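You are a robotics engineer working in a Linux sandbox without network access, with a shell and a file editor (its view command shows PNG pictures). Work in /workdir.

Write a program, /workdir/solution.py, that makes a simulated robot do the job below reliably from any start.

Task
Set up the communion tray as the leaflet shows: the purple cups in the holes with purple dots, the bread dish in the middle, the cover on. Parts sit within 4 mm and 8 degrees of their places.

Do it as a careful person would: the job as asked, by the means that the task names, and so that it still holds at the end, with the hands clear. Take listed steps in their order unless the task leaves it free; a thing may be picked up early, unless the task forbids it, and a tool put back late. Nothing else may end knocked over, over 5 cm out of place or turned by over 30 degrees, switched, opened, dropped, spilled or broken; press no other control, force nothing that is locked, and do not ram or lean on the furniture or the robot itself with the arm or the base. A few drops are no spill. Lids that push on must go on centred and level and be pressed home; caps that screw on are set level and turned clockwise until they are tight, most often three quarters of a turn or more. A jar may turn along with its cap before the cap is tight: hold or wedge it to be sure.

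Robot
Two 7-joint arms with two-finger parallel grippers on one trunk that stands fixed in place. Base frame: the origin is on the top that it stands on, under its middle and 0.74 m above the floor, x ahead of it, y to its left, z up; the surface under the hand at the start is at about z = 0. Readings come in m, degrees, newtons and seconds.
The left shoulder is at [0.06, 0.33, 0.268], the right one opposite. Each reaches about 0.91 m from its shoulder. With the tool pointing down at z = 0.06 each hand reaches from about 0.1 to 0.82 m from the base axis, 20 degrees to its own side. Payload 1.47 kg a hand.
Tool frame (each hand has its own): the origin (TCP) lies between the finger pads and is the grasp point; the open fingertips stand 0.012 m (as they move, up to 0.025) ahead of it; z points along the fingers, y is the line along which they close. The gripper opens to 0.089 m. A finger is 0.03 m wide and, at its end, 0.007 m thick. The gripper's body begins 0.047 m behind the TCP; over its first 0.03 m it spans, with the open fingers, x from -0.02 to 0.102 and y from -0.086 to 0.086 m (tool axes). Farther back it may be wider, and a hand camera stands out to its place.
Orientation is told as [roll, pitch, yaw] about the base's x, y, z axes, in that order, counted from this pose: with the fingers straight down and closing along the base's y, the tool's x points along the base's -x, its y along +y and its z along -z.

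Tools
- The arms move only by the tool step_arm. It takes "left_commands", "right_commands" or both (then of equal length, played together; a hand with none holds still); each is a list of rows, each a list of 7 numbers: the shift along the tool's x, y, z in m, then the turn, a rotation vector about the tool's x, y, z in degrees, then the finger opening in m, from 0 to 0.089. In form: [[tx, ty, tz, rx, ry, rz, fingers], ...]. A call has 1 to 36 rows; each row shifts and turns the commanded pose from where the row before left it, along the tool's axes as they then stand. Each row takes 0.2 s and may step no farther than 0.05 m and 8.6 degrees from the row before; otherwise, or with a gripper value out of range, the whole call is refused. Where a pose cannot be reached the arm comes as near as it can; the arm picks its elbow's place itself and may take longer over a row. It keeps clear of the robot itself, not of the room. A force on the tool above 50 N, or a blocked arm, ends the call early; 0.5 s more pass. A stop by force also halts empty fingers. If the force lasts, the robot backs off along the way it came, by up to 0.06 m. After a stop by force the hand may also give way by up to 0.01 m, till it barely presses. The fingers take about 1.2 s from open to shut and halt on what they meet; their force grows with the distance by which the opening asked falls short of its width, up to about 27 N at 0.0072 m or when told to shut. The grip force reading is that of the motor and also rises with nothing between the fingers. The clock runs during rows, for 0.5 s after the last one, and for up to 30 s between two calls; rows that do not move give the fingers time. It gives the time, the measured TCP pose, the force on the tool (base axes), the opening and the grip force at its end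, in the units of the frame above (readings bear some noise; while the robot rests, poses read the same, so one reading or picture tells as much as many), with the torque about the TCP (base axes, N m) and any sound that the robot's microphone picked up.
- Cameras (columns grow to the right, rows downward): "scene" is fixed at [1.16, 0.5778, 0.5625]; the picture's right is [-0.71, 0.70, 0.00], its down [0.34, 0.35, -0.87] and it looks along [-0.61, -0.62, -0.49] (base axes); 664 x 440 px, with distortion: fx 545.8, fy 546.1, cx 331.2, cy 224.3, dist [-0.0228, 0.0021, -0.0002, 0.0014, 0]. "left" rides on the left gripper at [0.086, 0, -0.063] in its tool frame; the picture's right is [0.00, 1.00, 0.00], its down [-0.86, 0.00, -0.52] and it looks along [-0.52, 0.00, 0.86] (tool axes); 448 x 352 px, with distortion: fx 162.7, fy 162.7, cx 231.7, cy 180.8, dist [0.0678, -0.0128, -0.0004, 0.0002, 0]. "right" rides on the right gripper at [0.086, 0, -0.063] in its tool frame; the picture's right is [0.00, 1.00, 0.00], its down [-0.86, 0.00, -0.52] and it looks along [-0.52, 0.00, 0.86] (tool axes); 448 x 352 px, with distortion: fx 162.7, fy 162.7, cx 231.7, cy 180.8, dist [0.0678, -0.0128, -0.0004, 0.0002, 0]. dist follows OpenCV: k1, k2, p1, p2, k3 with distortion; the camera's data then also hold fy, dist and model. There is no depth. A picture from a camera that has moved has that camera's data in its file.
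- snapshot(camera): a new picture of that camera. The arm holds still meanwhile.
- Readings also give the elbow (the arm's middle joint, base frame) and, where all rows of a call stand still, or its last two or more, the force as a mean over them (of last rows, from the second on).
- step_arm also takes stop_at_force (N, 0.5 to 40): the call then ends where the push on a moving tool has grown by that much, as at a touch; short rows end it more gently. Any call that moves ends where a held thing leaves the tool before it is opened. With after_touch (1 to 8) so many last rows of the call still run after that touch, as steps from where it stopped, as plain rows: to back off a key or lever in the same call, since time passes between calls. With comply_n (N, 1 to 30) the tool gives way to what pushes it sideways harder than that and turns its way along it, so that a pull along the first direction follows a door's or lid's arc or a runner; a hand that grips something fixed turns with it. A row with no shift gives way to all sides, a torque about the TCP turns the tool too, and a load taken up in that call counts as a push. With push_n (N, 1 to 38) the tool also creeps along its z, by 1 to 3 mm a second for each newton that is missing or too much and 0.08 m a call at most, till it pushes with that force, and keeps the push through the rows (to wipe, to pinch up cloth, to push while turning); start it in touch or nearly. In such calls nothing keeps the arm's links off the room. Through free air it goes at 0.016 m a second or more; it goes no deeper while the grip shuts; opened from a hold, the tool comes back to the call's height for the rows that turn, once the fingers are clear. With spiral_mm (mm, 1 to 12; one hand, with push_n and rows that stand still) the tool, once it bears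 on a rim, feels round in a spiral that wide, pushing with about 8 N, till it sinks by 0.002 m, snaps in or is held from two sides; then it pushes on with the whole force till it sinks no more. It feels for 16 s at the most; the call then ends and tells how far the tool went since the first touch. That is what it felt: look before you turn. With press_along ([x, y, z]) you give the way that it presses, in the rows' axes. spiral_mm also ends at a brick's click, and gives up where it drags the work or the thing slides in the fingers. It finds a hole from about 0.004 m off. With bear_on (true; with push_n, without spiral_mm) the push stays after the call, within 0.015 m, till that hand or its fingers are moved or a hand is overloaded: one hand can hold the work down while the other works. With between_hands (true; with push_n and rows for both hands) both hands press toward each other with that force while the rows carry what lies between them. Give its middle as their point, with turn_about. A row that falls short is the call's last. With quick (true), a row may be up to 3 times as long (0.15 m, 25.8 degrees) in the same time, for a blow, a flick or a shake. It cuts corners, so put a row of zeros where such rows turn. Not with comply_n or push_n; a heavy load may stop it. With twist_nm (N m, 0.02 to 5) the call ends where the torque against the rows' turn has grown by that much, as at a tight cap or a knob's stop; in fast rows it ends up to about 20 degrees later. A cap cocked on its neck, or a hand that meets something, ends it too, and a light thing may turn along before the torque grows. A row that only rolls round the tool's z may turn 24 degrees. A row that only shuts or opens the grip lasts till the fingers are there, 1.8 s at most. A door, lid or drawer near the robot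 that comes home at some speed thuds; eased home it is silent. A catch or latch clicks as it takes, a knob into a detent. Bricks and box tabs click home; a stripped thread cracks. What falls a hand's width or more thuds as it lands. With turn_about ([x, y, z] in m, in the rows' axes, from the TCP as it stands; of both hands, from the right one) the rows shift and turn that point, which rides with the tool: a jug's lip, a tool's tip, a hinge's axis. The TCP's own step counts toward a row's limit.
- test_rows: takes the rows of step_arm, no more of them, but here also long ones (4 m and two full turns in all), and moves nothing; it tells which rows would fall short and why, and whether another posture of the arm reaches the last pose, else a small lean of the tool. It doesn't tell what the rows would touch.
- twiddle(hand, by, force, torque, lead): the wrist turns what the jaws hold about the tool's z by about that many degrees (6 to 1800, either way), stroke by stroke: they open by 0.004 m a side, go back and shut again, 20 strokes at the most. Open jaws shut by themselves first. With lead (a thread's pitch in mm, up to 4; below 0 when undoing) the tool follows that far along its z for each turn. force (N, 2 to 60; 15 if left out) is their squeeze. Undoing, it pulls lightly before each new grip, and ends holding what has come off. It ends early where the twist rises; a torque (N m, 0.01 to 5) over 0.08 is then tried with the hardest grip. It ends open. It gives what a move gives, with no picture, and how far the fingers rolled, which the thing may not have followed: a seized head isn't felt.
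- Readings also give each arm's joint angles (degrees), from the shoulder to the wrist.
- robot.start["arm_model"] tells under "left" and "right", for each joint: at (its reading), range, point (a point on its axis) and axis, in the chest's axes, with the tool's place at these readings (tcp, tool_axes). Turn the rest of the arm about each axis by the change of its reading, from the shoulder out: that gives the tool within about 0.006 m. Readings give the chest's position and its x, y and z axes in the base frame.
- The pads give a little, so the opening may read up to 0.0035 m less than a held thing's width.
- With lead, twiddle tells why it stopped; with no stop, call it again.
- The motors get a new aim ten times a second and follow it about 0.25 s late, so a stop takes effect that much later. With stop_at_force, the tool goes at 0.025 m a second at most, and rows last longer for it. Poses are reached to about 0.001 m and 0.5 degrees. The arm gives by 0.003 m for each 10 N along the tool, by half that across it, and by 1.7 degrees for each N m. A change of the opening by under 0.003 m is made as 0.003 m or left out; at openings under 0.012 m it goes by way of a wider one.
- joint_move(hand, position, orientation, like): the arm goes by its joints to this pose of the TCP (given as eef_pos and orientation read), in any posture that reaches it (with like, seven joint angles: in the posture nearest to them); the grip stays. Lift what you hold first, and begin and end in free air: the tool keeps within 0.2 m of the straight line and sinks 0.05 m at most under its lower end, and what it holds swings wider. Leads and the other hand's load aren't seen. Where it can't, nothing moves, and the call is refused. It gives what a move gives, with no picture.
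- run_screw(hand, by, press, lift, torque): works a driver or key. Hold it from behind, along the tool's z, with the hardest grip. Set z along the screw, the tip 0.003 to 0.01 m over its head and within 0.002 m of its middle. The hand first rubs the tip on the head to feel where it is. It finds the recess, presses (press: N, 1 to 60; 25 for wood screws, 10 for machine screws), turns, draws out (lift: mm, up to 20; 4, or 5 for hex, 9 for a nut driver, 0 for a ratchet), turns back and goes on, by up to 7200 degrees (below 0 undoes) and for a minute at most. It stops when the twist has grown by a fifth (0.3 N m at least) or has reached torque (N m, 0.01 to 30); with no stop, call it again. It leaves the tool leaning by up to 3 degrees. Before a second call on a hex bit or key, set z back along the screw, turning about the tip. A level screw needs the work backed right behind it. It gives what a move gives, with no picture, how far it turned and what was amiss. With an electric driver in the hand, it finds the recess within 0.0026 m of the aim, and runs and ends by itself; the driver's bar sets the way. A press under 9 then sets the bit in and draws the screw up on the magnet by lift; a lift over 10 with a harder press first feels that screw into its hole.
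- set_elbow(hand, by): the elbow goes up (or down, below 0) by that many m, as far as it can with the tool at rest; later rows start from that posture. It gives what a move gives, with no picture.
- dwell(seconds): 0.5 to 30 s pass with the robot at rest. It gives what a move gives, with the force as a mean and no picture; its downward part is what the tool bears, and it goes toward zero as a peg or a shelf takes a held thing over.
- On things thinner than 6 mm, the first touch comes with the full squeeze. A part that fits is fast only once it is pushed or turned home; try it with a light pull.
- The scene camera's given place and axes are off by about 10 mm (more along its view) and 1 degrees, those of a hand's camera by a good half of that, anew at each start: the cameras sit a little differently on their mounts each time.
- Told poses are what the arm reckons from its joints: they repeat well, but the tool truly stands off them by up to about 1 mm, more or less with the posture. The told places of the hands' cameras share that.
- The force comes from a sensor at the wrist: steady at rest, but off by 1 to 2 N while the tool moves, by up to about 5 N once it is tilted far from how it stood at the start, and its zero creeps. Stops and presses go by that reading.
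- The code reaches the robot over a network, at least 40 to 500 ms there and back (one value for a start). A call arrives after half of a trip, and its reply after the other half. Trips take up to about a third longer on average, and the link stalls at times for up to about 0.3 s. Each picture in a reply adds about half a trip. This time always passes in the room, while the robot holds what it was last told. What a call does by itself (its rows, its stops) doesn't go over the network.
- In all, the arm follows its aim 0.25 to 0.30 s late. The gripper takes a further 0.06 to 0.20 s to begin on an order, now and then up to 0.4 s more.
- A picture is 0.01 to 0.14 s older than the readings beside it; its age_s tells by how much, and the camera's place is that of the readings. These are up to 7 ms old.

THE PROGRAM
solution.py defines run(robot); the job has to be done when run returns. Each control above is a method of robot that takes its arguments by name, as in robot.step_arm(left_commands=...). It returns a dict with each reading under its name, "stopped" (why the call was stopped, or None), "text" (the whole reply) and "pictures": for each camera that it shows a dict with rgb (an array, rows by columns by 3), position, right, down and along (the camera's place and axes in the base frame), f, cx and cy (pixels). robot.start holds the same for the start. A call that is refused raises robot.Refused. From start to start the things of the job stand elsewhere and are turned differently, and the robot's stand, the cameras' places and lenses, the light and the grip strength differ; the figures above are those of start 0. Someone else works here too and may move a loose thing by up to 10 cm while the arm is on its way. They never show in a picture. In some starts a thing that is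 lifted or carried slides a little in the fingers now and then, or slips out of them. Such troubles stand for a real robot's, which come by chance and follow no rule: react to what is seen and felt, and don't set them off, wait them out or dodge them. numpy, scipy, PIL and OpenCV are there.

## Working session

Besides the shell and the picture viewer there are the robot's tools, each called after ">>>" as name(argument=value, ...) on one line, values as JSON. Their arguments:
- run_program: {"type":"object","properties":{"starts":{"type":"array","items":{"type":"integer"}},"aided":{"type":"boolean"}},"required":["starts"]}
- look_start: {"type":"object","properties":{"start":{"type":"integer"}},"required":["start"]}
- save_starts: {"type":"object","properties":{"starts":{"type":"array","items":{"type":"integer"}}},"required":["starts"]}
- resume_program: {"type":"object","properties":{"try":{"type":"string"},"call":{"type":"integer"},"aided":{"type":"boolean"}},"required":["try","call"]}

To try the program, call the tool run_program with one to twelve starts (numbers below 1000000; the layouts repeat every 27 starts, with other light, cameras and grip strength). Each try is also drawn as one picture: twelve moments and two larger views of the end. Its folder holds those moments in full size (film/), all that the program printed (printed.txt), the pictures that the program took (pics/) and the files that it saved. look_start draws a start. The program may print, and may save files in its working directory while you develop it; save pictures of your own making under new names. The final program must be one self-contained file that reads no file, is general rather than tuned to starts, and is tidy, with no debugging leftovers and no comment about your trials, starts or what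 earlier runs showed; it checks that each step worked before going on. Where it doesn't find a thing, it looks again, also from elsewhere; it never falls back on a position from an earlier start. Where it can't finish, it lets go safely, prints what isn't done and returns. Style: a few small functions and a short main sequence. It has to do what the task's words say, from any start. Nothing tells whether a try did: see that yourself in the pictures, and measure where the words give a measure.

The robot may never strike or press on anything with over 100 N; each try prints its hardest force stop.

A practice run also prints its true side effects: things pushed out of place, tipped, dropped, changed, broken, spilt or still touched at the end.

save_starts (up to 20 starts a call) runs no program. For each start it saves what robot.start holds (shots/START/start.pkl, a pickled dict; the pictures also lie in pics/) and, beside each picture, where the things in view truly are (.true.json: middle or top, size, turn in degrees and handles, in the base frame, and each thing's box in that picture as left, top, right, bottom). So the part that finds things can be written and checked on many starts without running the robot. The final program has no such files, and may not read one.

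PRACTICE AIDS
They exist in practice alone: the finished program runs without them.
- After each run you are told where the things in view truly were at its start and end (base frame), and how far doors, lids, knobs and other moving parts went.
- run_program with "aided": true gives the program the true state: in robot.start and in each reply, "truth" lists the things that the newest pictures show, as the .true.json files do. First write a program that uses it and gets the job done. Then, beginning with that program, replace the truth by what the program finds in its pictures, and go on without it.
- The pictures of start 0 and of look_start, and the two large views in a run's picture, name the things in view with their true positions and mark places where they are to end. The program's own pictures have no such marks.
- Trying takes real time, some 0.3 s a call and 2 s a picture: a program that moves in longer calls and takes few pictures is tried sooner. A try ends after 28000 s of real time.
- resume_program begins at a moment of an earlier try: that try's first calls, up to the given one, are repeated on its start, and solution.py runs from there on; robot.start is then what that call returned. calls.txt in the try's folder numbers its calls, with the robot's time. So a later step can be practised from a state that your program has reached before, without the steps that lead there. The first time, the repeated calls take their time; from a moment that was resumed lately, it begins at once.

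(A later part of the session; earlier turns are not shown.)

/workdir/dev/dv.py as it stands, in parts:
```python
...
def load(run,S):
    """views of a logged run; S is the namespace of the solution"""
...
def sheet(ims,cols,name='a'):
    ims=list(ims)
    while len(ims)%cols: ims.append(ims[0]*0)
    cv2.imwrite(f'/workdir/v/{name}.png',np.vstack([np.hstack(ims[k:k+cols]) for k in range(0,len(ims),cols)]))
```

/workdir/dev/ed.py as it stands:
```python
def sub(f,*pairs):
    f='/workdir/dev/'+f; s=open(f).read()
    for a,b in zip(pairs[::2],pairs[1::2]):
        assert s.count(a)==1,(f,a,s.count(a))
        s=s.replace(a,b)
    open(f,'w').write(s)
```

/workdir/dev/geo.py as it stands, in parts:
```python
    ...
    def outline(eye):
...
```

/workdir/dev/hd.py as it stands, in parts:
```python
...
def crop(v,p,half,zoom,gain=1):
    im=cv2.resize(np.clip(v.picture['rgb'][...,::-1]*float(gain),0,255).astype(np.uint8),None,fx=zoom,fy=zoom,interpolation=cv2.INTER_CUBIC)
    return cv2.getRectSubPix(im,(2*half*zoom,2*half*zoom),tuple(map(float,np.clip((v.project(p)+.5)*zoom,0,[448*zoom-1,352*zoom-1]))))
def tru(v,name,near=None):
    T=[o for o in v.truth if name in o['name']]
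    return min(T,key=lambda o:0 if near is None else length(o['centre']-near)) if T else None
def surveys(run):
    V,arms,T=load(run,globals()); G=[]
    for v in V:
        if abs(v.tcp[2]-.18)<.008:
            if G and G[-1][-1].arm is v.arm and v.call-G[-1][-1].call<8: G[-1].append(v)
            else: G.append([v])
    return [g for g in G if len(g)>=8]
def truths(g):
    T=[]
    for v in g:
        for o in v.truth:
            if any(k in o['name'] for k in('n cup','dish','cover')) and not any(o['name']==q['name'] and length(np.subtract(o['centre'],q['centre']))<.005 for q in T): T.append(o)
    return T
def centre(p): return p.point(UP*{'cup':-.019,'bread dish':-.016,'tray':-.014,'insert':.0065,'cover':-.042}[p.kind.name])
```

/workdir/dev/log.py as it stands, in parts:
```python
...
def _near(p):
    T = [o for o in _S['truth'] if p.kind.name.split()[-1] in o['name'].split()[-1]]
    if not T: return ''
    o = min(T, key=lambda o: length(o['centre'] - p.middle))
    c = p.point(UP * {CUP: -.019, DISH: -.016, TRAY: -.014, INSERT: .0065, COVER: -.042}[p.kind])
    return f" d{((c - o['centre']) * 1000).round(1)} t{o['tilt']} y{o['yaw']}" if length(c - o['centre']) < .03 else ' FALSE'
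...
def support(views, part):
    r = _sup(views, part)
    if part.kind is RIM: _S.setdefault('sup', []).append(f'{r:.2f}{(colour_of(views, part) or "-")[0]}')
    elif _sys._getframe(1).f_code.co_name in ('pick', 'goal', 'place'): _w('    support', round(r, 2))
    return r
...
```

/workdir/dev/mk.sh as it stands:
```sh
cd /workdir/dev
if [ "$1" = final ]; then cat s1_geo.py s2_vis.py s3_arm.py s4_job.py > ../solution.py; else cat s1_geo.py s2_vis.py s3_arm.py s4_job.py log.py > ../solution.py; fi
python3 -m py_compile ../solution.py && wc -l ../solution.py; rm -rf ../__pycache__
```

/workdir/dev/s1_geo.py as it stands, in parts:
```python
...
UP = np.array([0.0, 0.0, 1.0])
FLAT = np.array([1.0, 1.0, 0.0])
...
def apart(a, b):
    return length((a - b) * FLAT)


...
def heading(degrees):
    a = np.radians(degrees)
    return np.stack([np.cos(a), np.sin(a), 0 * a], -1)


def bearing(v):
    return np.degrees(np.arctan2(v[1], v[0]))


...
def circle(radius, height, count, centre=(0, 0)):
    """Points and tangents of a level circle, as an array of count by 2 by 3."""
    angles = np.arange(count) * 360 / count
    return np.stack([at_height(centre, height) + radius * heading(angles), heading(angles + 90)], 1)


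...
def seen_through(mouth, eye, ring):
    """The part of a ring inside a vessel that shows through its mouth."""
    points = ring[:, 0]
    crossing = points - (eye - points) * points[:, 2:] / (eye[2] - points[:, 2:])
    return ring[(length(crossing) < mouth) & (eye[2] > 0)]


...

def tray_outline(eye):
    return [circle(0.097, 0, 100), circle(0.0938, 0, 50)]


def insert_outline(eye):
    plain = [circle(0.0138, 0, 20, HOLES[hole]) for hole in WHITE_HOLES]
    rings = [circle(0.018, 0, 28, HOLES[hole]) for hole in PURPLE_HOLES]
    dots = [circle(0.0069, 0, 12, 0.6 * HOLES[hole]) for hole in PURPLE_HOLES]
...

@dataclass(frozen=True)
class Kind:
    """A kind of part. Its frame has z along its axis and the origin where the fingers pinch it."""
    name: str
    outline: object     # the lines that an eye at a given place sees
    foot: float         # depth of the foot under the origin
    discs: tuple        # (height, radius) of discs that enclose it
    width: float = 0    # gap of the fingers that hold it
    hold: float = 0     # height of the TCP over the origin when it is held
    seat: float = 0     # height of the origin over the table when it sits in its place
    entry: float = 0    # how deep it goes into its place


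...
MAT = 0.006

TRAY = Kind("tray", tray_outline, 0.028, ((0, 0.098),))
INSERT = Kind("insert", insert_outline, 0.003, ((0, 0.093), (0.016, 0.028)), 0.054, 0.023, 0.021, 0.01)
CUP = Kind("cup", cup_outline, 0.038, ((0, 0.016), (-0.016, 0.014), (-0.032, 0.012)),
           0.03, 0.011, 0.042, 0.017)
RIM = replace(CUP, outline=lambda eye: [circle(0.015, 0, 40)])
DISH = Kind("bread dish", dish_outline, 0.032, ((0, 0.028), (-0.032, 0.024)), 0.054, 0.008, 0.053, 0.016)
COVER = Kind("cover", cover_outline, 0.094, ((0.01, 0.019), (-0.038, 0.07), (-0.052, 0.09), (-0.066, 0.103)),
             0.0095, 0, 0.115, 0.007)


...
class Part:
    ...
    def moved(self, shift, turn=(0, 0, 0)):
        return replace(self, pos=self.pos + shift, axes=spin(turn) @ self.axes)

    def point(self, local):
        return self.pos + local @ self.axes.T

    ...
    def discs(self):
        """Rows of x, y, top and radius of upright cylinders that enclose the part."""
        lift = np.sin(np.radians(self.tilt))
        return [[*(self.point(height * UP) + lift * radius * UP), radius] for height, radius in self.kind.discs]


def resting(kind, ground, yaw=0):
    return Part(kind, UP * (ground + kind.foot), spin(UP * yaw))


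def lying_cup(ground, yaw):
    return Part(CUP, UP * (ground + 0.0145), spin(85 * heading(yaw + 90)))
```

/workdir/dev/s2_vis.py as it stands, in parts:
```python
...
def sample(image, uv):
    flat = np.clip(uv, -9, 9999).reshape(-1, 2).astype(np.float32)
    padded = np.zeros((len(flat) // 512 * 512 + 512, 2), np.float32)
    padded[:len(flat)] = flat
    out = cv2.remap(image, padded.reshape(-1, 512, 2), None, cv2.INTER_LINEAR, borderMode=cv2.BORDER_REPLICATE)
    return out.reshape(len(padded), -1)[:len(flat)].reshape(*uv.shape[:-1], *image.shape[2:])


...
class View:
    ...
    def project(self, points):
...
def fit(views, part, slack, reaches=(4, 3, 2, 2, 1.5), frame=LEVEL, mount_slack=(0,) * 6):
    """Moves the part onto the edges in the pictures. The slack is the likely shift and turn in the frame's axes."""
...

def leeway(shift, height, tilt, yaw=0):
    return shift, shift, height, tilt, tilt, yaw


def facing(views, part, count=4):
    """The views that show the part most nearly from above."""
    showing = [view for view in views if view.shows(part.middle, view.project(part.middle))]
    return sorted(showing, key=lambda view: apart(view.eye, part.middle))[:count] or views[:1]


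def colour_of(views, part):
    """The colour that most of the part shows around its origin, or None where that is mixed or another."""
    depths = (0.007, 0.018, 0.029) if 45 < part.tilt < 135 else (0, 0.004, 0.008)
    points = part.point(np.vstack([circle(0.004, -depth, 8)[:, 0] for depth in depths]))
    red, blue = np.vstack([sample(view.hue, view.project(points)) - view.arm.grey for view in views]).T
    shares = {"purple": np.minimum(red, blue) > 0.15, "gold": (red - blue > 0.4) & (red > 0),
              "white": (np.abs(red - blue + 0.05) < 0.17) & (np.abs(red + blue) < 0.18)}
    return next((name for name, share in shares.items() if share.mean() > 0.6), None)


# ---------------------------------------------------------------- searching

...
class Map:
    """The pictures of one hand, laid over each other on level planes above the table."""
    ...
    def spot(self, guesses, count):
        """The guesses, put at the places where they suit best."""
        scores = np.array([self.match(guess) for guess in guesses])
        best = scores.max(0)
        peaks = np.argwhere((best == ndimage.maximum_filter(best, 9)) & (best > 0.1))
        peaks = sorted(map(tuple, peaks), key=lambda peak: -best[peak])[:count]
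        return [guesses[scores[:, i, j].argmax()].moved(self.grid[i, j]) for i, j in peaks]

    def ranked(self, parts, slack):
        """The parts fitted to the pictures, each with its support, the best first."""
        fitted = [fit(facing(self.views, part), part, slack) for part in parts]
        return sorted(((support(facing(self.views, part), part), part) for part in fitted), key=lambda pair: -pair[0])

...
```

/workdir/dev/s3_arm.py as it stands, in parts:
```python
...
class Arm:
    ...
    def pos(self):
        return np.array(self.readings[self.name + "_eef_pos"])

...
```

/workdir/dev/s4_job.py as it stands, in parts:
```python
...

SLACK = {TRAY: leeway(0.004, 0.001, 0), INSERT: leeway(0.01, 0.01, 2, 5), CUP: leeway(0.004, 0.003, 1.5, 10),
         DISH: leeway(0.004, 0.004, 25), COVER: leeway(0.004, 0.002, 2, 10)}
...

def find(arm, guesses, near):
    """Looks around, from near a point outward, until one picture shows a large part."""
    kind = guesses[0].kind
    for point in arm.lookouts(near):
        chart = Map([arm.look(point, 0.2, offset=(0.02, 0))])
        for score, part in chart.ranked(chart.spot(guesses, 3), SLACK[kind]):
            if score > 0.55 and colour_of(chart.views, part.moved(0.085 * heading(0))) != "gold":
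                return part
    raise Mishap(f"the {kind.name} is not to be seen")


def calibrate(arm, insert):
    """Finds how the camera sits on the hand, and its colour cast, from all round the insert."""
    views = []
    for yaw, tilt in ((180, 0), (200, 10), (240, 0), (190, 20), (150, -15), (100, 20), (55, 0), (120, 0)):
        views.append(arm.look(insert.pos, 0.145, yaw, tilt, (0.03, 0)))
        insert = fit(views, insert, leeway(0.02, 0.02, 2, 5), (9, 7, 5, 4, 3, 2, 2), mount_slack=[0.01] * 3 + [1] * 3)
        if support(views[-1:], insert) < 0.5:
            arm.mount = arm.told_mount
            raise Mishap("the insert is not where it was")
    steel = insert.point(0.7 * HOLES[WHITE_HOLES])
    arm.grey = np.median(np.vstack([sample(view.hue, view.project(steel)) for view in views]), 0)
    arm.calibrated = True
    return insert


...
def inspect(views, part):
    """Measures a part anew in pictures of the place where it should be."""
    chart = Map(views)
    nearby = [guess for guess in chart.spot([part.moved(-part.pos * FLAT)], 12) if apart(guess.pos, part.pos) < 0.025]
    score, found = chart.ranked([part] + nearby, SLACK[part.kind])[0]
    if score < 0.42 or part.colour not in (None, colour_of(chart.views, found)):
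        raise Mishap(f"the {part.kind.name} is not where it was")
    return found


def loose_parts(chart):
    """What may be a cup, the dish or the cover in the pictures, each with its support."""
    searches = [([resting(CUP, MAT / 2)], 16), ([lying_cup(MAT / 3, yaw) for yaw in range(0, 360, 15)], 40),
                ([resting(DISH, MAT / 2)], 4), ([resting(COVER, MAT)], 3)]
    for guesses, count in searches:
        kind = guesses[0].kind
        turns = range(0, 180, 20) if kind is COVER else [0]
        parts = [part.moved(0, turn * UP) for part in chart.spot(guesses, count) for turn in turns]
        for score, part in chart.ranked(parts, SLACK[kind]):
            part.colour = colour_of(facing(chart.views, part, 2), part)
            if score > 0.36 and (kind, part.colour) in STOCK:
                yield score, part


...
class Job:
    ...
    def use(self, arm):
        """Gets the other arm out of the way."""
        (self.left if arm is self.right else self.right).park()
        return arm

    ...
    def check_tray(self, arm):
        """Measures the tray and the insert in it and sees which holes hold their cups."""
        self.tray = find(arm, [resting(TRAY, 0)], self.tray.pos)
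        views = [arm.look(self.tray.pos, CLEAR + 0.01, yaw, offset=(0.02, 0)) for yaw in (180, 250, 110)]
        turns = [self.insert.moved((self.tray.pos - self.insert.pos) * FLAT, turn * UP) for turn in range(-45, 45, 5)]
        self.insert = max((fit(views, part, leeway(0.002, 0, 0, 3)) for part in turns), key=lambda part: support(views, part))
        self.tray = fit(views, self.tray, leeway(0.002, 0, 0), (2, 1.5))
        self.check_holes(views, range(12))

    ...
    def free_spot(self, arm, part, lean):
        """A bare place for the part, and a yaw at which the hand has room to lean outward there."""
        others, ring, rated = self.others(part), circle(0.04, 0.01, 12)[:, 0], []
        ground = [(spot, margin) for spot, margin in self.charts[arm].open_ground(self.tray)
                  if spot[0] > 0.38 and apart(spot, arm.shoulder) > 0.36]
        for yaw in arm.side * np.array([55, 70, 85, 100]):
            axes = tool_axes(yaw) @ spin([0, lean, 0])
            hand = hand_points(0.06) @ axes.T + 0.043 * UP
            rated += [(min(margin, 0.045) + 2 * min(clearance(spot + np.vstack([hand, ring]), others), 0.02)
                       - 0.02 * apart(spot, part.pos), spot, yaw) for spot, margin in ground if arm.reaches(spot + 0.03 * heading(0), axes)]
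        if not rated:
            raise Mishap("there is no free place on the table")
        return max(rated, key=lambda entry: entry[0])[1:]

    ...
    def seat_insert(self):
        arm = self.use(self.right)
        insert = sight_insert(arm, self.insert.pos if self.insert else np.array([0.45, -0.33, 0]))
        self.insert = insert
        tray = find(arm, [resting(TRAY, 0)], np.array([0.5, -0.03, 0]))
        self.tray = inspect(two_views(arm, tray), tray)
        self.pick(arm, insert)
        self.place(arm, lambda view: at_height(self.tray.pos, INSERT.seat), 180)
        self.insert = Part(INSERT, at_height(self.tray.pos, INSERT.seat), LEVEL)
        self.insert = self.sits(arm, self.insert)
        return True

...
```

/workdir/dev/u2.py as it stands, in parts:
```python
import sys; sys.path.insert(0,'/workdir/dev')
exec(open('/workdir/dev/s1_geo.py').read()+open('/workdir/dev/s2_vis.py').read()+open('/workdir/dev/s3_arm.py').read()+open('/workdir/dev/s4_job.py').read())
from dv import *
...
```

```bash
cd /workdir; grep -n -B22 -A22 'no purple' runs/012_start1/log.txt | cut -c1-150 | grep -v 'support\|goal\.'; grep -A16 -m1 survey runs/012_start1/log.txt | cut -c1-120;  grep -A12 -E 'shift \[|left the tool' runs/012_start19/log.txt | cut -c1-150 | grep -v 'support\|goal\.'
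```

```text
85- 235.7 #244   feel False [-0.  -0.6 -0.4] z 0.0269
86- 238.0 #245   grip 0.024 0.0296 16.5 [0.1, -0.5, 0.1]
87- 250.2 #250   feel True [-0.3  0.4 10. ] z 0.0426
88- 251.9 #251   grip 0.055 0.0545 0.1 [1.7, -0.3, 2.5]
89- 256.9 #254 pick [ right <purple cup [ 0.5728 -0.5274  0.019 ] t0 b0 FALSE> -178.119]
90- 261.4 #260   inspect.ranked [] -> [[0.907 <purple cup [ 0.5735 -0.5269  0.019 ] t0 b0 d[-0.5  0.1 -0. ] t0 y150.0>]]
91- 261.4 #260   pick.best_grasp [right] -> [0.092 [ 0.5734 -0.5271  0.049 ] M]
92- 264.1 #264   pick.fit [[v263]] -> <purple cup [ 0.5714 -0.5267  0.0167] t0 b0 d[-2.6  0.3 -2.3] t0 y150.0>
93- 264.1 #264   pick.fit [[v256 v259 v263]] -> <purple cup [ 0.5734 -0.5268  0.0186] t0 b0 d[-0.6  0.2 -0.4] t0 y150.0>
96- 267.5 #266   feel False [-0.6  0.1  0.2] z 0.0488
97- 269.5 #267   grip 0.024 0.0313 21.7 [0.1, -0.5, 0.0]
98- 269.5 #267 place [ right  -178.119]
99- 274.7 #272   place.fit [[v271] M] -> <purple cup [ 0.5315 -0.0818  0.0705] t3 b-3 d[-1.5  0.2 -1.5] t1 y147.0>
102- 279.2 #275   feel True [-0.8 -0.3  7.8] z 0.0536
103- 280.7 #276   grip 0.043 0.0429 0.2 [0.2, -0.4, -0.7]
104- 282.0 #279   holes [0, 3, 9] ['0.78p']
105: 282.0 #279 MISHAP no purple cup is to be seen
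106- 282.0 #279 recover []
107- 333.1 #337   find.ranked [] -> [[0.891 < tray [ 0.5305 -0.0103  0.0113] t0 b0 d[ 1.5 -0.3 -2.7] t0 y99.0>]]
108- 342.9 #346   check_tray.fit [[v339 v342 v345]] -> < tray [ 0.5301 -0.0105  0.0113] t0 b0 d[ 1.1 -0.5 -2.7] t0 y99.0>
109- 342.9 #346   holes [0, 3, 9] ['0.76-', '0.16w', '0.18w', '0.77p', '0.11w', '0.03-', '0.02-', '-0.01w', '0.15w', '0.65p', '0.21w', '0.17w']
110- 342.9 #346 survey
111-           <gold cover [0.4274 0.3389 0.0517] t1 b76 d[ 1.3 -1.  -0.3] t3 y75.0>
112-           <white cup [ 0.6003 -0.198   0.0265] t3 b-1 d[-0.7 -0.   1.5] t0 y90.0>
113-           <purple cup [ 0.664  -0.2651  0.0248] t1 b0 d[-1.  -0.1 -0.2] t0 y90.0>
114-           <white cup [ 0.6097 -0.33    0.0269] t2 b0 d[-0.3 -0.   1.9] t0 y66.0>
115-           <white cup [ 0.6002 -0.2652  0.0257] t2 b-0 d[-0.8 -0.2  0.7] t0 y90.0>
116-           <white cup [0.6009 0.2889 0.0246] t2 b1 d[-1.1  0.9 -0.4] t0 y89.0>
117-           <white cup [0.6606 0.3532 0.025 ] t3 b-0 d[-1.4  0.2  0. ] t0 y-157.0>
118-           <white cup [0.64  0.149 0.024] t0 b-0 d[-0.  1. -1.] t0 y29.0>
119-           <white cup [0.6006 0.223  0.0245] t2 b0 d[-0.4  1.  -0.5] t0 y89.0>
120-           <white cup [ 0.6882 -0.1945  0.0253] t2 b0 d[-0.8  0.5  0.3] t0 y-161.0>
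121- 347.0 #347 pick [ right <purple cup [ 0.664  -0.2651  0.0248] t1 b0 d[-1.  -0.1 -0.2] t0 y90.0> -88.410]
122- 351.5 #353   inspect.ranked [] -> [[0.878 <purple cup [ 0.665  -0.2655  0.0239] t0 b0 d[-0.  -0.5 -1.1] t0 y90.0>]]
123- 351.5 #353   pick.best_grasp [right] -> [0.013 [ 0.6651 -0.2654  0.0539] M]
124- 356.9 #357   pick.fit [[v356]] -> <purple cup [ 0.6645 -0.2679  0.022 ] t0 b0 d[-0.5 -2.9 -3. ] t0 y90.0>
125- 356.9 #357   pick.fit [[v349 v352 v356]] -> <purple cup [ 0.6646 -0.2653  0.0245] t2 b0 d[-0.4 -0.3 -0.5] t0 y90.0>
 167.9 #181 survey
           <gold cover [0.4271 0.3386 0.0526] t1 b82 d[ 1.  -1.4  0.6] t3 y75.0>
           <purple cup [ 0.5281 -0.4635  0.0132] t84 b-97 d[-0.9 -0.5  0.2] t84 y-9.0>
           <white cup [ 0.6    -0.2645  0.0255] t1 b0 d[-1.   0.5  0.5] t0 y90.0>
           <white cup [0.6405 0.1491 0.0245] t1 b0 d[ 0.5  1.1 -0.5] t0 y29.0>
           <white cup [ 0.6094 -0.3298  0.0264] t2 b0 d[-0.6  0.2  1.4] t0 y66.0>
           <white cup [0.6007 0.2224 0.0253] t2 b-0 d[-0.3  0.4  0.3] t0 y89.0>
           <purple cup [0.6662 0.2876 0.0236] t2 b-1 d[ 0.2  0.6 -1.4] t0 y89.0>
           <purple cup [0.6695 0.2152 0.0237] t2 b0 d[ 0.5  0.2 -1.3] t0 y-32.0>
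           <white cup [ 0.6004 -0.197   0.0242] t1 b-0 d[-0.6  1.  -0.8] t0 y90.0>
           <white cup [0.6036 0.2893 0.0243] t2 b0 d[ 1.6  1.3 -0.7] t0 y89.0>
           <white cup [0.6631 0.3529 0.0217] t2 b0 d[ 1.1 -0.1 -3.3] t0 y-157.0>
           <white cup [ 0.6886 -0.1944  0.0256] t1 b-0 d[-0.4  0.6  0.6] t0 y-161.0>
 167.9 #181 pick [ left <purple cup [0.6695 0.2152 0.0237] t2 b0 d[ 0.5  0.2 -1.3] t0 y-32.0> 181.583]
 172.6 #187   inspect.ranked [] -> [[0.865 <purple cup [0.6692 0.2146 0.0226] t1 b-0 d[ 0.2 -0.4 -2.4] t0 y-32.0>]]
 172.6 #187   pick.best_grasp [left] -> [0.017 [0.6688 0.2147 0.0526] M]
 175.8 #191   pick.fit [[v190]] -> <purple cup [0.6667 0.2138 0.0222] t1 b-0 d[-2.3 -1.2 -2.8] t0 y-32.0>
 391.7 #441 shift [ right <gold bread dish [ 0.6348 -0.4455  0.0177] t8 b0 d[-1.2  0.5 -2.3] t11 y-167.0>]
 391.7 #441   shift.free_spot [right] -> [[ 0.637  -0.3634  0.006 ] ]
 391.7 #441 pick [ right <gold bread dish [ 0.6348 -0.4455  0.0177] t8 b0 d[-1.2  0.5 -2.3] t11 y-167.0>]
 397.5 #447   inspect.ranked [] -> [[0.860 <gold bread dish [ 0.6343 -0.4447  0.0166] t9 b0 d[-1.7  1.3 -3.4] t11 y-167.0>]]
 397.5 #447   pick.best_grasp [right] -> [0.016 [ 0.6348 -0.4486  0.0403] M]
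 400.4 #451   pick.fit [[v450]] -> <gold bread dish [ 0.6336 -0.4454  0.0169] t9 b0 d[-2.4  0.6 -3.1] t11 y-167.0>
 400.4 #451   pick.fit [[v443 v446 v450]] -> <gold bread dish [ 0.6343 -0.445   0.0179] t10 b0 d[-1.7  1.  -2.1] t11 y-167.0>
 403.3 #453   feel False [ 0.4  0.7 -1.1] z 0.0405
 404.9 #454   grip 0.048 0.0541 22.5 [-0.1, -0.3, 0.4]
 414.9 #459   feel True [0.8 1.5 8.9] z 0.0437
 416.2 #460   grip 0.079 0.0785 0.1 [0.0, -0.4, 0.2]
 419.2 #463 shift [ right <white cup [ 0.5983 -0.4587  0.0132] t86 b-68 d[-0.7  1.3  0.2] t82 y32.0>]
 419.2 #463   shift.free_spot [right] -> [[ 0.5845 -0.5314  0.    ] ]
 419.2 #463 pick [ right <white cup [ 0.5983 -0.4587  0.0132] t86 b-68 d[-0.7  1.3  0.2] t82 y32.0>]
 427.2 #469   inspect.ranked [] -> [[0.815 <white cup [ 0.6    -0.4578  0.0132] t85 b-65 d[-1.   1.2  0.2] t82 y31.0>]]
 427.2 #469   pick.best_grasp [right] -> [0.039 [ 0.6068 -0.4722  0.0272] M]
 430.9 #473   pick.fit [[v472]] -> <white cup [ 0.6002 -0.4584  0.0117] t85 b-65 d[-0.8  0.6 -1.3] t82 y31.0>
 430.9 #473   pick.fit [[v465 v468 v472]] -> <white cup [ 0.5999 -0.4581  0.0113] t85 b-65 d[-1.1  0.9 -1.7] t82 y31.0>
 433.9 #475   feel False [ 0.4 -0.1 -0.8] z 0.0247
 436.0 #476   grip 0.024 0.0307 22.0 [0.1, -0.3, 0.5]
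 441.6 #478   STOP stopped in row 19 (right hand): the held thing left the tool; the commanded pose is now the measured one
 441.6 #478 MISHAP the cup is not between the fingers
 441.6 #478 recover []
 490.1 #537   find.ranked [] -> [[0.827 < tray [ 0.5485 -0.0322  0.0119] t0 b0 d[ 1.5 -0.2 -2.1] t0 y79.0>]]
 497.9 #546   check_tray.fit [[v539 v542 v545]] -> < tray [ 0.5483 -0.0322  0.0119] t0 b0 d[ 1.3 -0.2 -2.1] t0 y79.0>
 497.9 #546   holes [0, 1, 2, 3, 4, 5, 6, 7, 8, 9, 10] ['0.76p', '0.64w', '0.77w', '0.76p', '0.76w', '0.73w', '0.76p', '0.70w', '0.81w', '0.73p', '0.6
 497.9 #546 survey
           <gold cover [0.4401 0.233  0.0543] t0 b5 d[0.1 0.  1.3] t0 y-175.0>
           <white cup [ 0.5861 -0.5967  0.0154] t85 b-100 d[-0.9 -4.7  2.4] t84 y-6.0>
 501.7 #547 shift [ right <white cup [ 0.5861 -0.5967  0.0154] t85 b-100 d[-0.9 -4.7  2.4] t84 y-6.0>]
 501.7 #547   shift.free_spot [right] -> [[ 0.532  -0.5605  0.    ] ]
 501.7 #547 pick [ right <white cup [ 0.5861 -0.5967  0.0154] t85 b-100 d[-0.9 -4.7  2.4] t84 y-6.0>]
 508.8 #553   inspect.ranked [] -> [[0.797 <white cup [ 0.586  -0.591   0.0114] t85 b-98 d[-1.   1.  -1.6] t84 y-6.0>]]
 508.8 #553   pick.best_grasp [right] -> [0.407 [ 0.5837 -0.6068  0.0255] M]
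 513.3 #557   pick.fit [[v556]] -> <white cup [ 0.5866 -0.591   0.0112] t85 b-98 d[-0.4  1.  -1.8] t84 y-6.0>
 513.3 #557   pick.fit [[v549 v552 v556]] -> <white cup [ 0.5862 -0.5909  0.0115] t86 b-99 d[-0.8  1.1 -1.5] t84 y-6.0>
 516.2 #559   feel False [ 0.4 -0.5 -0.2] z 0.0251
 518.2 #560   grip 0.024 0.0296 16.4 [-0.1, -0.4, 0.2]
 530.3 #565   feel True [0.1 0.4 9.8] z 0.0422
 531.6 #566   grip 0.055 0.0551 0.0 [-0.2, -0.1, 0.3]
```

```bash
cd /workdir; cat > dev/u9.py <<'E'
exec(open('/workdir/dev/hd.py').read())
from multiprocessing import Pool
def hues(views,part):
    if 45<part.tilt<135: pts=np.vstack([circle(0.006,-d,8)[:,0] for d in (0.007,0.018,0.029)])
    else:
        R=part.kind.discs[0][1] if part.kind is not COVER else .06
        pts=np.vstack([circle(R*k,0 if part.kind is not COVER else -.04,12)[:,0] for k in (.25,.5,.72)])
    pts=part.point(pts)
    return np.vstack([np.c_[sample(v.hue,v.project(pts))-v.arm.grey,sample(v.picture['rgb'],v.project(pts))] for v in views])
def work(run):
    out=[]
    for g in surveys(run)[:4]:
        ch=Map(g); T=truths(g)
        searches = [([resting(CUP, MAT / 2)], 16), ([lying_cup(MAT / 3, yaw) for yaw in range(0, 360, 15)], 40),([resting(DISH, MAT / 2)], 4), ([resting(COVER, MAT)], 3)]
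        tray=[o for v in g for o in v.truth if o['name']=='communion tray'][0]
        for guesses,count in searches:
            kind=guesses[0].kind
            turns = range(0, 180, 20) if kind is COVER else [0]
            for s,p in ch.ranked([q.moved(0,t*UP) for q in ch.spot(guesses,count) for t in turns],SLACK[kind]):
                if s<.25 or apart(p.middle,np.array(tray['centre']))<.105: continue
                m=[o for o in T if kind.name.split()[-1] in o['name'].split()[-1] and apart(centre(p),np.array(o['centre']))<.005 and abs(o['tilt']-p.tilt)<25 and (o['tilt']<40 or abs((o['yaw']-90-bearing(p.axis)+180)%360-180)<999)]
                over=[o for o in T if apart(p.middle,np.array(o['centre']))<(.11 if 'cover' in o['name'] else .036 if 'dish' in o['name'] else .024)]
                fv=facing(g,p)
                out.append(dict(run=run,call=g[0].call,kind=kind.name,lying=p.tilt>40,s=s,true=tuple(m[0]['centre']) if m else None,over=bool(over),pos=p.pos,axes=p.axes,h=[hues([v],p) for v in fv]))
    return out
runs=[r.split('/')[-1] for r in sorted(glob.glob('/workdir/runs/01[12]_*'))]
with Pool(2) as P: R=sum(P.map(work,runs,1),[])
pickle.dump(R,open('/workdir/dev/det.pkl','wb')); print(len(R))
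E
time python3 dev/u9.py; cat > dev/u10.py <<'E'
import pickle,numpy as np
import matplotlib; matplotlib.use('Agg')
E
python3 dev/u10.py
```

```text
534
real	0m40.711s
user	1m14.409s
sys	0m3.477s
Traceback (most recent call last):
  File "/workdir/dev/u10.py", line 2, in <module>
    import matplotlib; matplotlib.use('Agg')
    ^^^^^^^^^^^^^^^^^
ModuleNotFoundError: No module named 'matplotlib'
```

```bash
cd /workdir; cat > dev/u10.py <<'E'
import pickle,numpy as np
np.set_printoptions(precision=2,suppress=True,linewidth=200)
R=pickle.load(open('/workdir/dev/det.pkl','rb'))
def shares(r,n=4):
    h=np.vstack(r['h'][:n]); h=h[h[:,2:].max(1)<245] if (h[:,2:].max(1)<245).any() else h; red,blue=h[:,0],h[:,1]
    return np.array([(np.minimum(red,blue)>.15).mean(),((red-blue>.55)&(red>0)).mean(),((np.abs(red-blue+.05)<.17)&(np.abs(red+blue)<.18)).mean()])
best={}
for r in R:
    if r['true']:
        k=(r['run'],r['call'],r['true'])
        if k not in best or best[k]['s']<r['s']: best[k]=r
G={}
for r in best.values():
    sh=shares(r); G.setdefault((r['kind'],r['lying'],'pgw'[int(np.argmax(sh*[2,1,1]))]),[]).append([r['s'],*sh])
for k,v in sorted(G.items()): v=np.array(v); print(k,len(v),'min',v.min(0),'p10',np.percentile(v,10,axis=0),'max',v.max(0))
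print('false')
F=[r for r in R if not r['true'] and not r['over'] and r['s']>.3]
for r in sorted(F,key=lambda r:-r['s']):
    sh=shares(r)
    if (r['kind']=='cup' and (sh[0]>.2 or sh[2]>.35)) or (r['kind']!='cup' and sh[1]>.2): print(r['run'],r['call'],r['kind'],r['lying'],round(r['s'],2),sh,r['pos'].round(3),r['axes'][:,2])
E
python3 dev/u10.py | head -60
```

```text
('bread dish', np.False_, 'g') 12 min [0.72 0.   0.7  0.  ] p10 [0.74 0.   0.99 0.  ] max [0.87 0.   1.   0.28]
('cover', np.False_, 'w') 12 min [0.58 0.   0.13 0.38] p10 [0.6  0.   0.13 0.42] max [0.68 0.   0.19 0.57]
('cup', np.False_, 'p') 28 min [0.68 0.83 0.   0.  ] p10 [0.7  0.92 0.   0.  ] max [0.79 1.   0.   0.08]
('cup', np.False_, 'w') 70 min [0.57 0.   0.   0.86] p10 [0.65 0.   0.   1.  ] max [0.8 0.  0.  1. ]
('cup', np.True_, 'p') 3 min [0.64 0.88 0.   0.  ] p10 [0.67 0.9  0.   0.  ] max [0.84 0.97 0.   0.  ]
('cup', np.True_, 'w') 7 min [0.41 0.   0.   0.67] p10 [0.43 0.   0.   0.85] max [0.75 0.   0.17 1.  ]
false
011_start4 69 cup True 0.52 [0. 0. 1.] [ 0.73 -0.08  0.01] [-1.   -0.01  0.05]
012_start1 89 cup True 0.5 [0. 0. 1.] [0.73 0.02 0.02] [-1.    0.    0.05]
011_start4 69 cup True 0.5 [0. 0. 1.] [0.73 0.01 0.02] [-1.   -0.03  0.06]
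012_start13 563 cup True 0.5 [0. 0. 1.] [0.73 0.28 0.02] [-1.    0.01  0.03]
011_start4 69 cup True 0.5 [0. 0. 1.] [ 0.73 -0.01  0.02] [-1.   -0.04  0.05]
012_start1 89 cup True 0.5 [0. 0. 1.] [ 0.73 -0.01  0.02] [-1.   -0.02  0.04]
011_start4 69 cup True 0.48 [0. 0. 1.] [ 0.73 -0.05  0.02] [-1.   -0.01  0.06]
012_start1 281 cup True 0.46 [0. 0. 1.] [ 0.73 -0.32  0.01] [-1.   -0.01  0.02]
011_start4 323 cup True 0.46 [0. 0. 1.] [0.73 0.49 0.02] [-1.    0.    0.01]
011_start4 323 cup True 0.45 [0. 0. 1.] [0.73 0.46 0.02] [-1.    0.01  0.02]
011_start4 323 cup True 0.44 [0. 0. 1.] [0.73 0.42 0.02] [-1.    0.    0.01]
012_start13 126 cup True 0.41 [0.   0.   0.85] [0.73 0.45 0.01] [-1.    0.    0.02]
012_start1 309 cup True 0.41 [0. 0. 1.] [0.73 0.34 0.02] [-1.   -0.02  0.04]
012_start19 126 cup True 0.4 [0.   0.   0.58] [0.73 0.47 0.02] [-1.    0.02  0.04]
012_start1 281 cup True 0.39 [0. 0. 1.] [ 0.73 -0.17  0.02] [-1.    0.    0.05]
012_start1 309 cup True 0.39 [0.   0.   0.83] [0.73 0.27 0.02] [-1.   -0.01  0.04]
012_start19 509 cup True 0.38 [0. 0. 1.] [0.73 0.39 0.01] [-1.   -0.02  0.07]
012_start1 309 cup True 0.38 [0. 0. 1.] [0.73 0.39 0.02] [-1.   -0.03  0.03]
012_start13 126 cup True 0.37 [0.   0.   0.67] [0.73 0.48 0.01] [-1.    0.01  0.03]
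011_start0 526 cup True 0.36 [0.   0.   0.77] [0.73 0.46 0.02] [-1.    0.02  0.01]
011_start4 295 cup True 0.35 [0. 0. 1.] [ 0.73 -0.2   0.02] [-1.   -0.04  0.05]
012_start1 281 cup True 0.35 [0.   0.   0.48] [ 0.31 -0.2   0.01] [0.99 0.04 0.09]
012_start19 509 cup True 0.35 [0.   0.   0.75] [0.73 0.46 0.01] [-1.    0.01  0.03]
011_start4 295 cup True 0.34 [0. 0. 1.] [ 0.73 -0.17  0.02] [-1.   -0.01  0.05]
012_start19 509 cup True 0.34 [0.   0.   0.56] [0.73 0.49 0.01] [-1.    0.02  0.03]
011_start0 526 cup True 0.33 [0.   0.   0.69] [0.73 0.49 0.01] [-1.    0.03  0.02]
011_start4 295 cup True 0.32 [0.   0.   0.38] [ 0.68 -0.37  0.01] [-0.16  0.98  0.1 ]
```

```bash
cd /workdir; cat > dev/u11.py <<'E'
exec(open('/workdir/dev/hd.py').read())
import re
for run in ('011_start4','012_start0','012_start13','012_start19'):
    V,arms,T=load(run,globals())
    txt=open(f'/workdir/runs/{run}/log.txt').read()
    c=int(re.search(r'#(\d+) pick .*cover',txt)[1]); vs=[v for v in V if v.call>c][:2]
    o=tru(vs[0],'cover'); p=resting(TRAY,0).moved(np.array(o['centre'])*FLAT)
    ch=Map(vs); print(run,[round(float(s),2) for s,q in ch.ranked([p]+ch.spot([resting(TRAY,0)],2),SLACK[TRAY])],end=' | single ')
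    for g in surveys(run)[1:2]:
        for v in facing(g,p,3):
            ch=Map([v]); s,q=ch.ranked([p]+ch.spot([resting(TRAY,0)],2),SLACK[TRAY])[0]; print(round(s,2),round(q.pos[2],4),round(support([v],fit([v],resting(COVER,MAT).moved(q.pos*FLAT),SLACK[COVER])),2),end='; ')
    print()
E
python3 dev/u11.py; grep -h 'find.ranked.*tray' runs/012*/log.txt | cut -c30-110 | sort | head -4
```

```text
011_start4 [0.66, 0.61, 0.61] | single 0.62 0.0277 0.52; 0.8 0.0276 0.63; 0.62 0.0281 0.61; 
012_start0 [0.69, 0.58, 0.54] | single 0.53 0.0274 0.43; 0.73 0.0277 0.53; 0.52 0.0281 0.54; 
012_start13 [0.56, 0.56, 0.2] | single 0.65 0.0268 0.75; 0.61 0.0289 0.69; 0.81 0.0274 0.55; 
012_start19 [0.69, 0.57, 0.57] | single 0.56 0.0282 0.66; 0.79 0.0275 0.64; 0.58 0.0282 0.67; 
-> [[0.753 < tray [ 0.5237 -0.0246  0.0124] t0 b0 d[ 2.7  0.4 -1.6] t0 y172.0>]]
-> [[0.800 < tray [ 0.5302 -0.0105  0.0122] t0 b0 d[ 1.2 -0.5 -1.8] t0 y99.0>]]
-> [[0.809 < tray [ 0.53   -0.0106  0.0118] t0 b0 d[ 1.  -0.6 -2.2] t0 y99.0>]]
-> [[0.815 < tray [ 0.5301 -0.0103  0.0123] t0 b0 d[ 1.1 -0.3 -1.7] t0 y99.0>]]
```

```bash
cd /workdir; sed -i 's/; h=h\[h\[:,2:\].max(1)<245\] if (h\[:,2:\].max(1)<245).any() else h;/;/' dev/u10.py; python3 dev/u10.py | head -6; sed -i 's/def shares(r,n=4)/def shares(r,n=2)/' dev/u10.py; python3 dev/u10.py | head -6
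cd dev; python3 - <<'E'
from ed import sub
s=open('s2_vis.py').read()
a=s.index('def colour_of'); b=s.index('# ---------------------------------------------------------------- searching')
s=s[:a]+'''def colour_at(views, points):
    """The colour that prevails at these points, or None where it is mixed or another."""
    red, blue = np.vstack([sample(view.hue, view.project(points)) - view.arm.grey for view in views]).T
    if np.mean(np.minimum(red, blue) > 0.15) > 0.4:
        return "purple"
    if np.mean((red - blue > 0.5) & (red > 0)) > 0.4:
        return "gold"
    if np.mean((np.abs(red - blue + 0.05) < 0.17) & (np.abs(red + blue) < 0.18)) > 0.55:
        return "white"


def colour_of(views, part):
    """The colour of a lying part's wall, or of what is seen in a standing part's mouth or at its pinch."""
    if part.tilt > 45:
        rings = [circle(0.006, -depth, 8) for depth in (0.007, 0.018, 0.029)]
    else:
        rings = [circle(share * part.kind.width, 0, 12) for share in (0.13, 0.26, 0.38)]
    return colour_at(views, part.point(np.vstack(rings)[:, 0]))


def credit(views, part):
    """The support, lessened for a part that has the colour of its surroundings."""
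    around = part.point(-0.7 * part.kind.foot * UP) + circle(part.kind.discs[-1][1] + 0.012, 0, 24)[:, 0]
    return support(views, part) - 0.2 * (part.tilt > 45 and colour_at(views, around) == "white")


'''+s[b:]
s=s.replace("return sorted(((support(facing(self.views, part), part), part) for part in fitted)","return sorted(((credit(facing(self.views, part), part), part) for part in fitted)")
open('s2_vis.py','w').write(s)
sub('s4_job.py',
'''def find(arm, guesses, near):''','''def find(arm, guesses, near, suits=lambda views, part: True):''',
'''colour_of(chart.views, part.moved(0.085 * heading(0))) != "gold":''','''suits(chart.views, part):''',
"colour_of(facing(chart.views, part, 2), part)","colour_of(facing(chart.views, part), part)",
'''        self.tray = find(arm, [resting(TRAY, 0)], self.tray.pos)
''','''        self.tray = find(arm, [resting(TRAY, 0)], self.tray.pos, lambda _, tray: apart(tray.pos, self.tray.pos) < 0.13)
''',
'''        tray = find(arm, [resting(TRAY, 0)], np.array([0.5, -0.03, 0]))
''','''        tray = find(arm, [resting(TRAY, 0)], np.array([0.5, -0.03, 0]), lacks_cross)
''',
'''def calibrate(arm''','''def lacks_cross(views, tray):
    """Tells the tray from the cover, which has the same outline."""
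    return colour_of(views, resting(COVER, MAT / 2).moved(tray.pos * FLAT)) != "gold"


def calibrate(arm''',
"- 0.02 * apart(spot, part.pos)","- 0.04 * apart(spot, self.tray.pos)")
E
sed -i 's/print(run,\[round.*/print(run,end=" ")/; s/print(round(s,2),round.*/print(round(s,2),lacks_cross([v],q),colour_of([v],fit([v],resting(COVER,MAT).moved(q.pos*FLAT),SLACK[COVER])),end="; ")/; s/    ch=Map(vs); //' u11.py; sed -i 's/^print(run,end/    print(run,end/' u11.py; python3 u11.py
```

```text
('bread dish', np.False_, 'g') 12 min [0.72 0.   0.69 0.  ] p10 [0.74 0.   0.72 0.  ] max [0.87 0.   1.   0.28]
('cover', np.False_, 'w') 12 min [0.58 0.   0.11 0.39] p10 [0.6  0.   0.12 0.45] max [0.68 0.   0.18 0.61]
('cup', np.False_, 'p') 28 min [0.68 0.83 0.   0.  ] p10 [0.7 0.9 0.  0. ] max [0.79 1.   0.   0.1 ]
('cup', np.False_, 'w') 70 min [0.57 0.   0.   0.86] p10 [0.65 0.   0.   1.  ] max [0.8 0.  0.  1. ]
('cup', np.True_, 'p') 3 min [0.64 0.86 0.   0.  ] p10 [0.67 0.88 0.   0.  ] max [0.84 0.97 0.   0.  ]
('cup', np.True_, 'w') 7 min [0.41 0.   0.   0.72] p10 [0.43 0.   0.   0.88] max [0.75 0.   0.15 1.  ]
('bread dish', np.False_, 'g') 12 min [0.72 0.   0.54 0.  ] p10 [0.74 0.   0.57 0.  ] max [0.87 0.   1.   0.42]
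('cover', np.False_, 'w') 12 min [0.58 0.   0.07 0.53] p10 [0.6  0.   0.08 0.53] max [0.68 0.   0.18 0.71]
('cup', np.False_, 'p') 28 min [0.68 0.65 0.   0.  ] p10 [0.7  0.79 0.   0.  ] max [0.79 1.   0.   0.21]
('cup', np.False_, 'w') 70 min [0.57 0.   0.   0.86] p10 [0.65 0.   0.   1.  ] max [0.8 0.  0.  1. ]
('cup', np.True_, 'p') 3 min [0.64 0.94 0.   0.  ] p10 [0.67 0.94 0.   0.  ] max [0.84 0.96 0.   0.  ]
('cup', np.True_, 'w') 7 min [0.41 0.   0.   0.77] p10 [0.43 0.   0.   0.91] max [0.75 0.   0.12 1.  ]
011_start4 0.62 False gold; 0.8 True white; 0.62 False gold; 
012_start0 0.53 False gold; 0.73 True white; 0.52 False gold; 
012_start13 0.65 False gold; 0.61 False gold; 0.81 True None; 
012_start19 0.56 False gold; 0.79 True white; 0.58 False gold; 
```

```bash
cd /workdir; cat > dev/u12.py <<'E'
exec(open('/workdir/dev/hd.py').read())
import re
ims=[]
for run in ('011_start4','012_start13'):
    V,arms,T=load(run,globals())
    txt=open(f'/workdir/runs/{run}/log.txt').read()
    c=int(re.search(r'#(\d+) pick .*cover',txt)[1]); vs=[v for v in V if v.call>c][:2]
    o=tru(vs[0],'cover'); p=resting(COVER,MAT,o['yaw']).moved(np.array(o['centre'])*FLAT)
    for v in facing(surveys(run)[1],p,3)+vs[:1]:
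        ims.append(crop(v,p.point(-.04*UP),110,2))
sheet(ims,4)
E
python3 dev/u12.py
```

```text
(no output)
```

View /workdir/v/a.png

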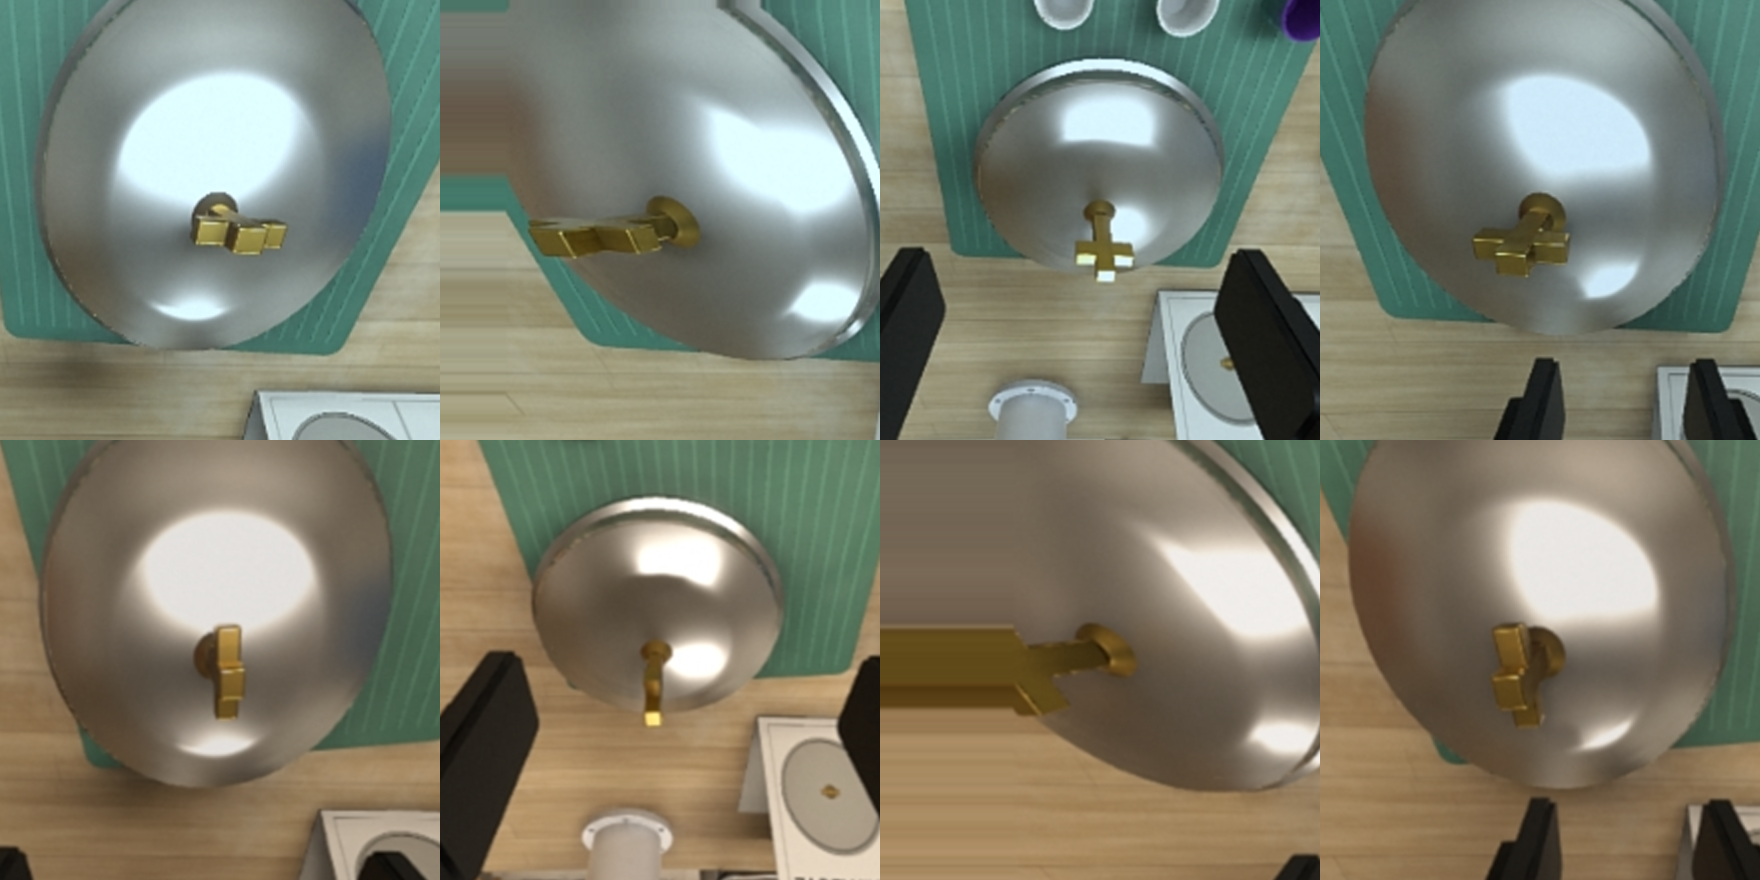

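```bash
cd /workdir/dev; python3 - <<'E'
from ed import sub
sub('s1_geo.py',
'''def tray_outline(eye):
    return [circle(0.097, 0, 100), circle(0.0938, 0, 50)]
''','''def tray_outline(eye):
    return [circle(0.097, 0, 100), circle(0.0938, 0, 50)]


def empty_tray_outline(eye):
    return tray_outline(eye) + [seen_through(0.093, eye, circle(0.088, depth, 50)) for depth in (-0.01, -0.025)]
''',
'''@dataclass(frozen=True)
class Kind:''','''def leeway(shift, height, tilt, yaw=0):
    """Likely errors of a pose: the shifts along and the turns about x, y and z."""
    return shift, shift, height, tilt, tilt, yaw


@dataclass(frozen=True)
class Kind:''',
'''    foot: float  ''','''    slack: tuple        # how far its pose may be off from a first guess
    foot: float  ''',
'''TRAY = Kind("tray", tray_outline, 0.028, ((0, 0.098),))
INSERT = Kind("insert", insert_outline, 0.003, ((0, 0.093), (0.016, 0.028)), 0.054, 0.023, 0.021, 0.01)
CUP = Kind("cup", cup_outline, 0.038, ((0, 0.016), (-0.016, 0.014), (-0.032, 0.012)),
           0.03, 0.011, 0.042, 0.017)
''','''TRAY = Kind("tray", tray_outline, leeway(0.004, 0.0003, 0), 0.028, ((0, 0.098),))
EMPTY_TRAY = replace(TRAY, outline=empty_tray_outline)
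INSERT = Kind("insert", insert_outline, leeway(0.01, 0.01, 2, 5), 0.003,
              ((0, 0.093), (0.016, 0.028)), 0.054, 0.023, 0.021, 0.01)
CUP = Kind("cup", cup_outline, leeway(0.004, 0.003, 1.5, 10), 0.038,
           ((0, 0.016), (-0.016, 0.014), (-0.032, 0.012)), 0.03, 0.011, 0.042, 0.017)
''',
'''DISH = Kind("bread dish", dish_outline, 0.032, ((0, 0.028), (-0.032, 0.024)), 0.054, 0.008, 0.053, 0.016)
COVER = Kind("cover", cover_outline, 0.094, ((0.01, 0.019), (-0.038, 0.07), (-0.052, 0.09), (-0.066, 0.103)),
             0.0095, 0, 0.115, 0.007)
''','''DISH = Kind("bread dish", dish_outline, leeway(0.004, 0.004, 25), 0.032,
            ((0, 0.028), (-0.032, 0.024)), 0.054, 0.008, 0.053, 0.016)
COVER = Kind("cover", cover_outline, leeway(0.004, 0.002, 2, 10), 0.094,
             ((0.01, 0.019), (-0.038, 0.07), (-0.052, 0.09), (-0.066, 0.103)), 0.0095, 0, 0.115, 0.007)
''')
sub('s2_vis.py',
'''def leeway(shift, height, tilt, yaw=0):
    return shift, shift, height, tilt, tilt, yaw


''','',
'''    """The colour of a lying part's wall, or of what is seen in a standing part's mouth or at its pinch."""
    if part.tilt > 45:
        rings = [circle(0.006, -depth, 8) for''','''    """The colour of a lying part's wall, of the cover's cross, or of a standing part's inside."""
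    if part.tilt > 45 or part.kind is COVER:
        rings = [circle(part.kind.width / 5, -depth, 8) for''',
"def ranked(self, parts, slack):","def ranked(self, parts):",
"fit(facing(self.views, part), part, slack)","fit(facing(self.views, part), part, part.kind.slack)")
s=open('s4_job.py').read()
a=s.index('SLACK = {'); b=s.index('STOCK = ')
s=s[:a]+s[b:]
a=s.index('def lacks_cross'); b=s.index('def calibrate')
s=s[:a]+s[b:]
s=s.replace(", SLACK[kind])",")").replace("nearby, SLACK[part.kind])","nearby)").replace("SLACK[part.kind]","part.kind.slack")
open('s4_job.py','w').write(s)
sub('s4_job.py',
"def find(arm, guesses, near, suits=lambda views, part: True):","def find(arm, guesses, near, within=1):",
"suits(chart.views, part):","apart(part.pos, near) < within:",
"self.tray.pos, lambda _, tray: apart(tray.pos, self.tray.pos) < 0.13)","self.tray.pos, 0.13)",
"[resting(TRAY, 0)], np.array([0.5, -0.03, 0]), lacks_cross)","[resting(EMPTY_TRAY, 0)], np.array([0.5, -0.03, 0]))",
'''        seen = fit([*views, view], fit([view], part, leeway(0.002, 0.002, 0), (4, 3)), part.kind.slack, (3, 2, 1.5))''',
'''        seen = fit([*views, view], part, part.kind.slack, (5, 4, 3, 2, 1.5))''')
sub('log.py',"TRAY: -.014,","TRAY: -.014, EMPTY_TRAY: -.014,")
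E
sh mk.sh; cd ..; python3 - <<'E'
import json,glob
for s in (0,7,13):
    T={}
    for f in glob.glob(f'/workdir/shots/{s}/**/*.true.json',recursive=True):
        d=json.load(open(f))
        for o in (d if isinstance(d,list) else d.get('things',d.get('truth',[]))):
            if 'cup' not in o['name']: T[o['name']]=o
    print(s,[(k,v.get('centre',v.get('top')),v.get('size')) for k,v in T.items()])
E
```

```text
1048 ../solution.py
0 [('communion tray', [0.52, -0.025, 0.014], [0.195, 0.195, 0.028]), ('bread dish', [0.669, -0.439, 0.02], [0.056, 0.056, 0.032]), ('tray cover', [0.462, 0.238, 0.058], [0.205, 0.205, 0.104])]
7 [('communion tray', [0.539, -0.039, 0.014], [0.195, 0.195, 0.028]), ('bread dish', [0.663, -0.397, 0.022], [0.056, 0.056, 0.032]), ('tray cover', [0.446, 0.307, 0.058], [0.205, 0.205, 0.104])]
13 [('communion tray', [0.467, -0.009, 0.014], [0.195, 0.195, 0.028]), ('bread dish', [0.671, -0.463, 0.016], [0.056, 0.056, 0.032]), ('tray cover', [0.441, 0.284, 0.058], [0.205, 0.205, 0.104])]
```

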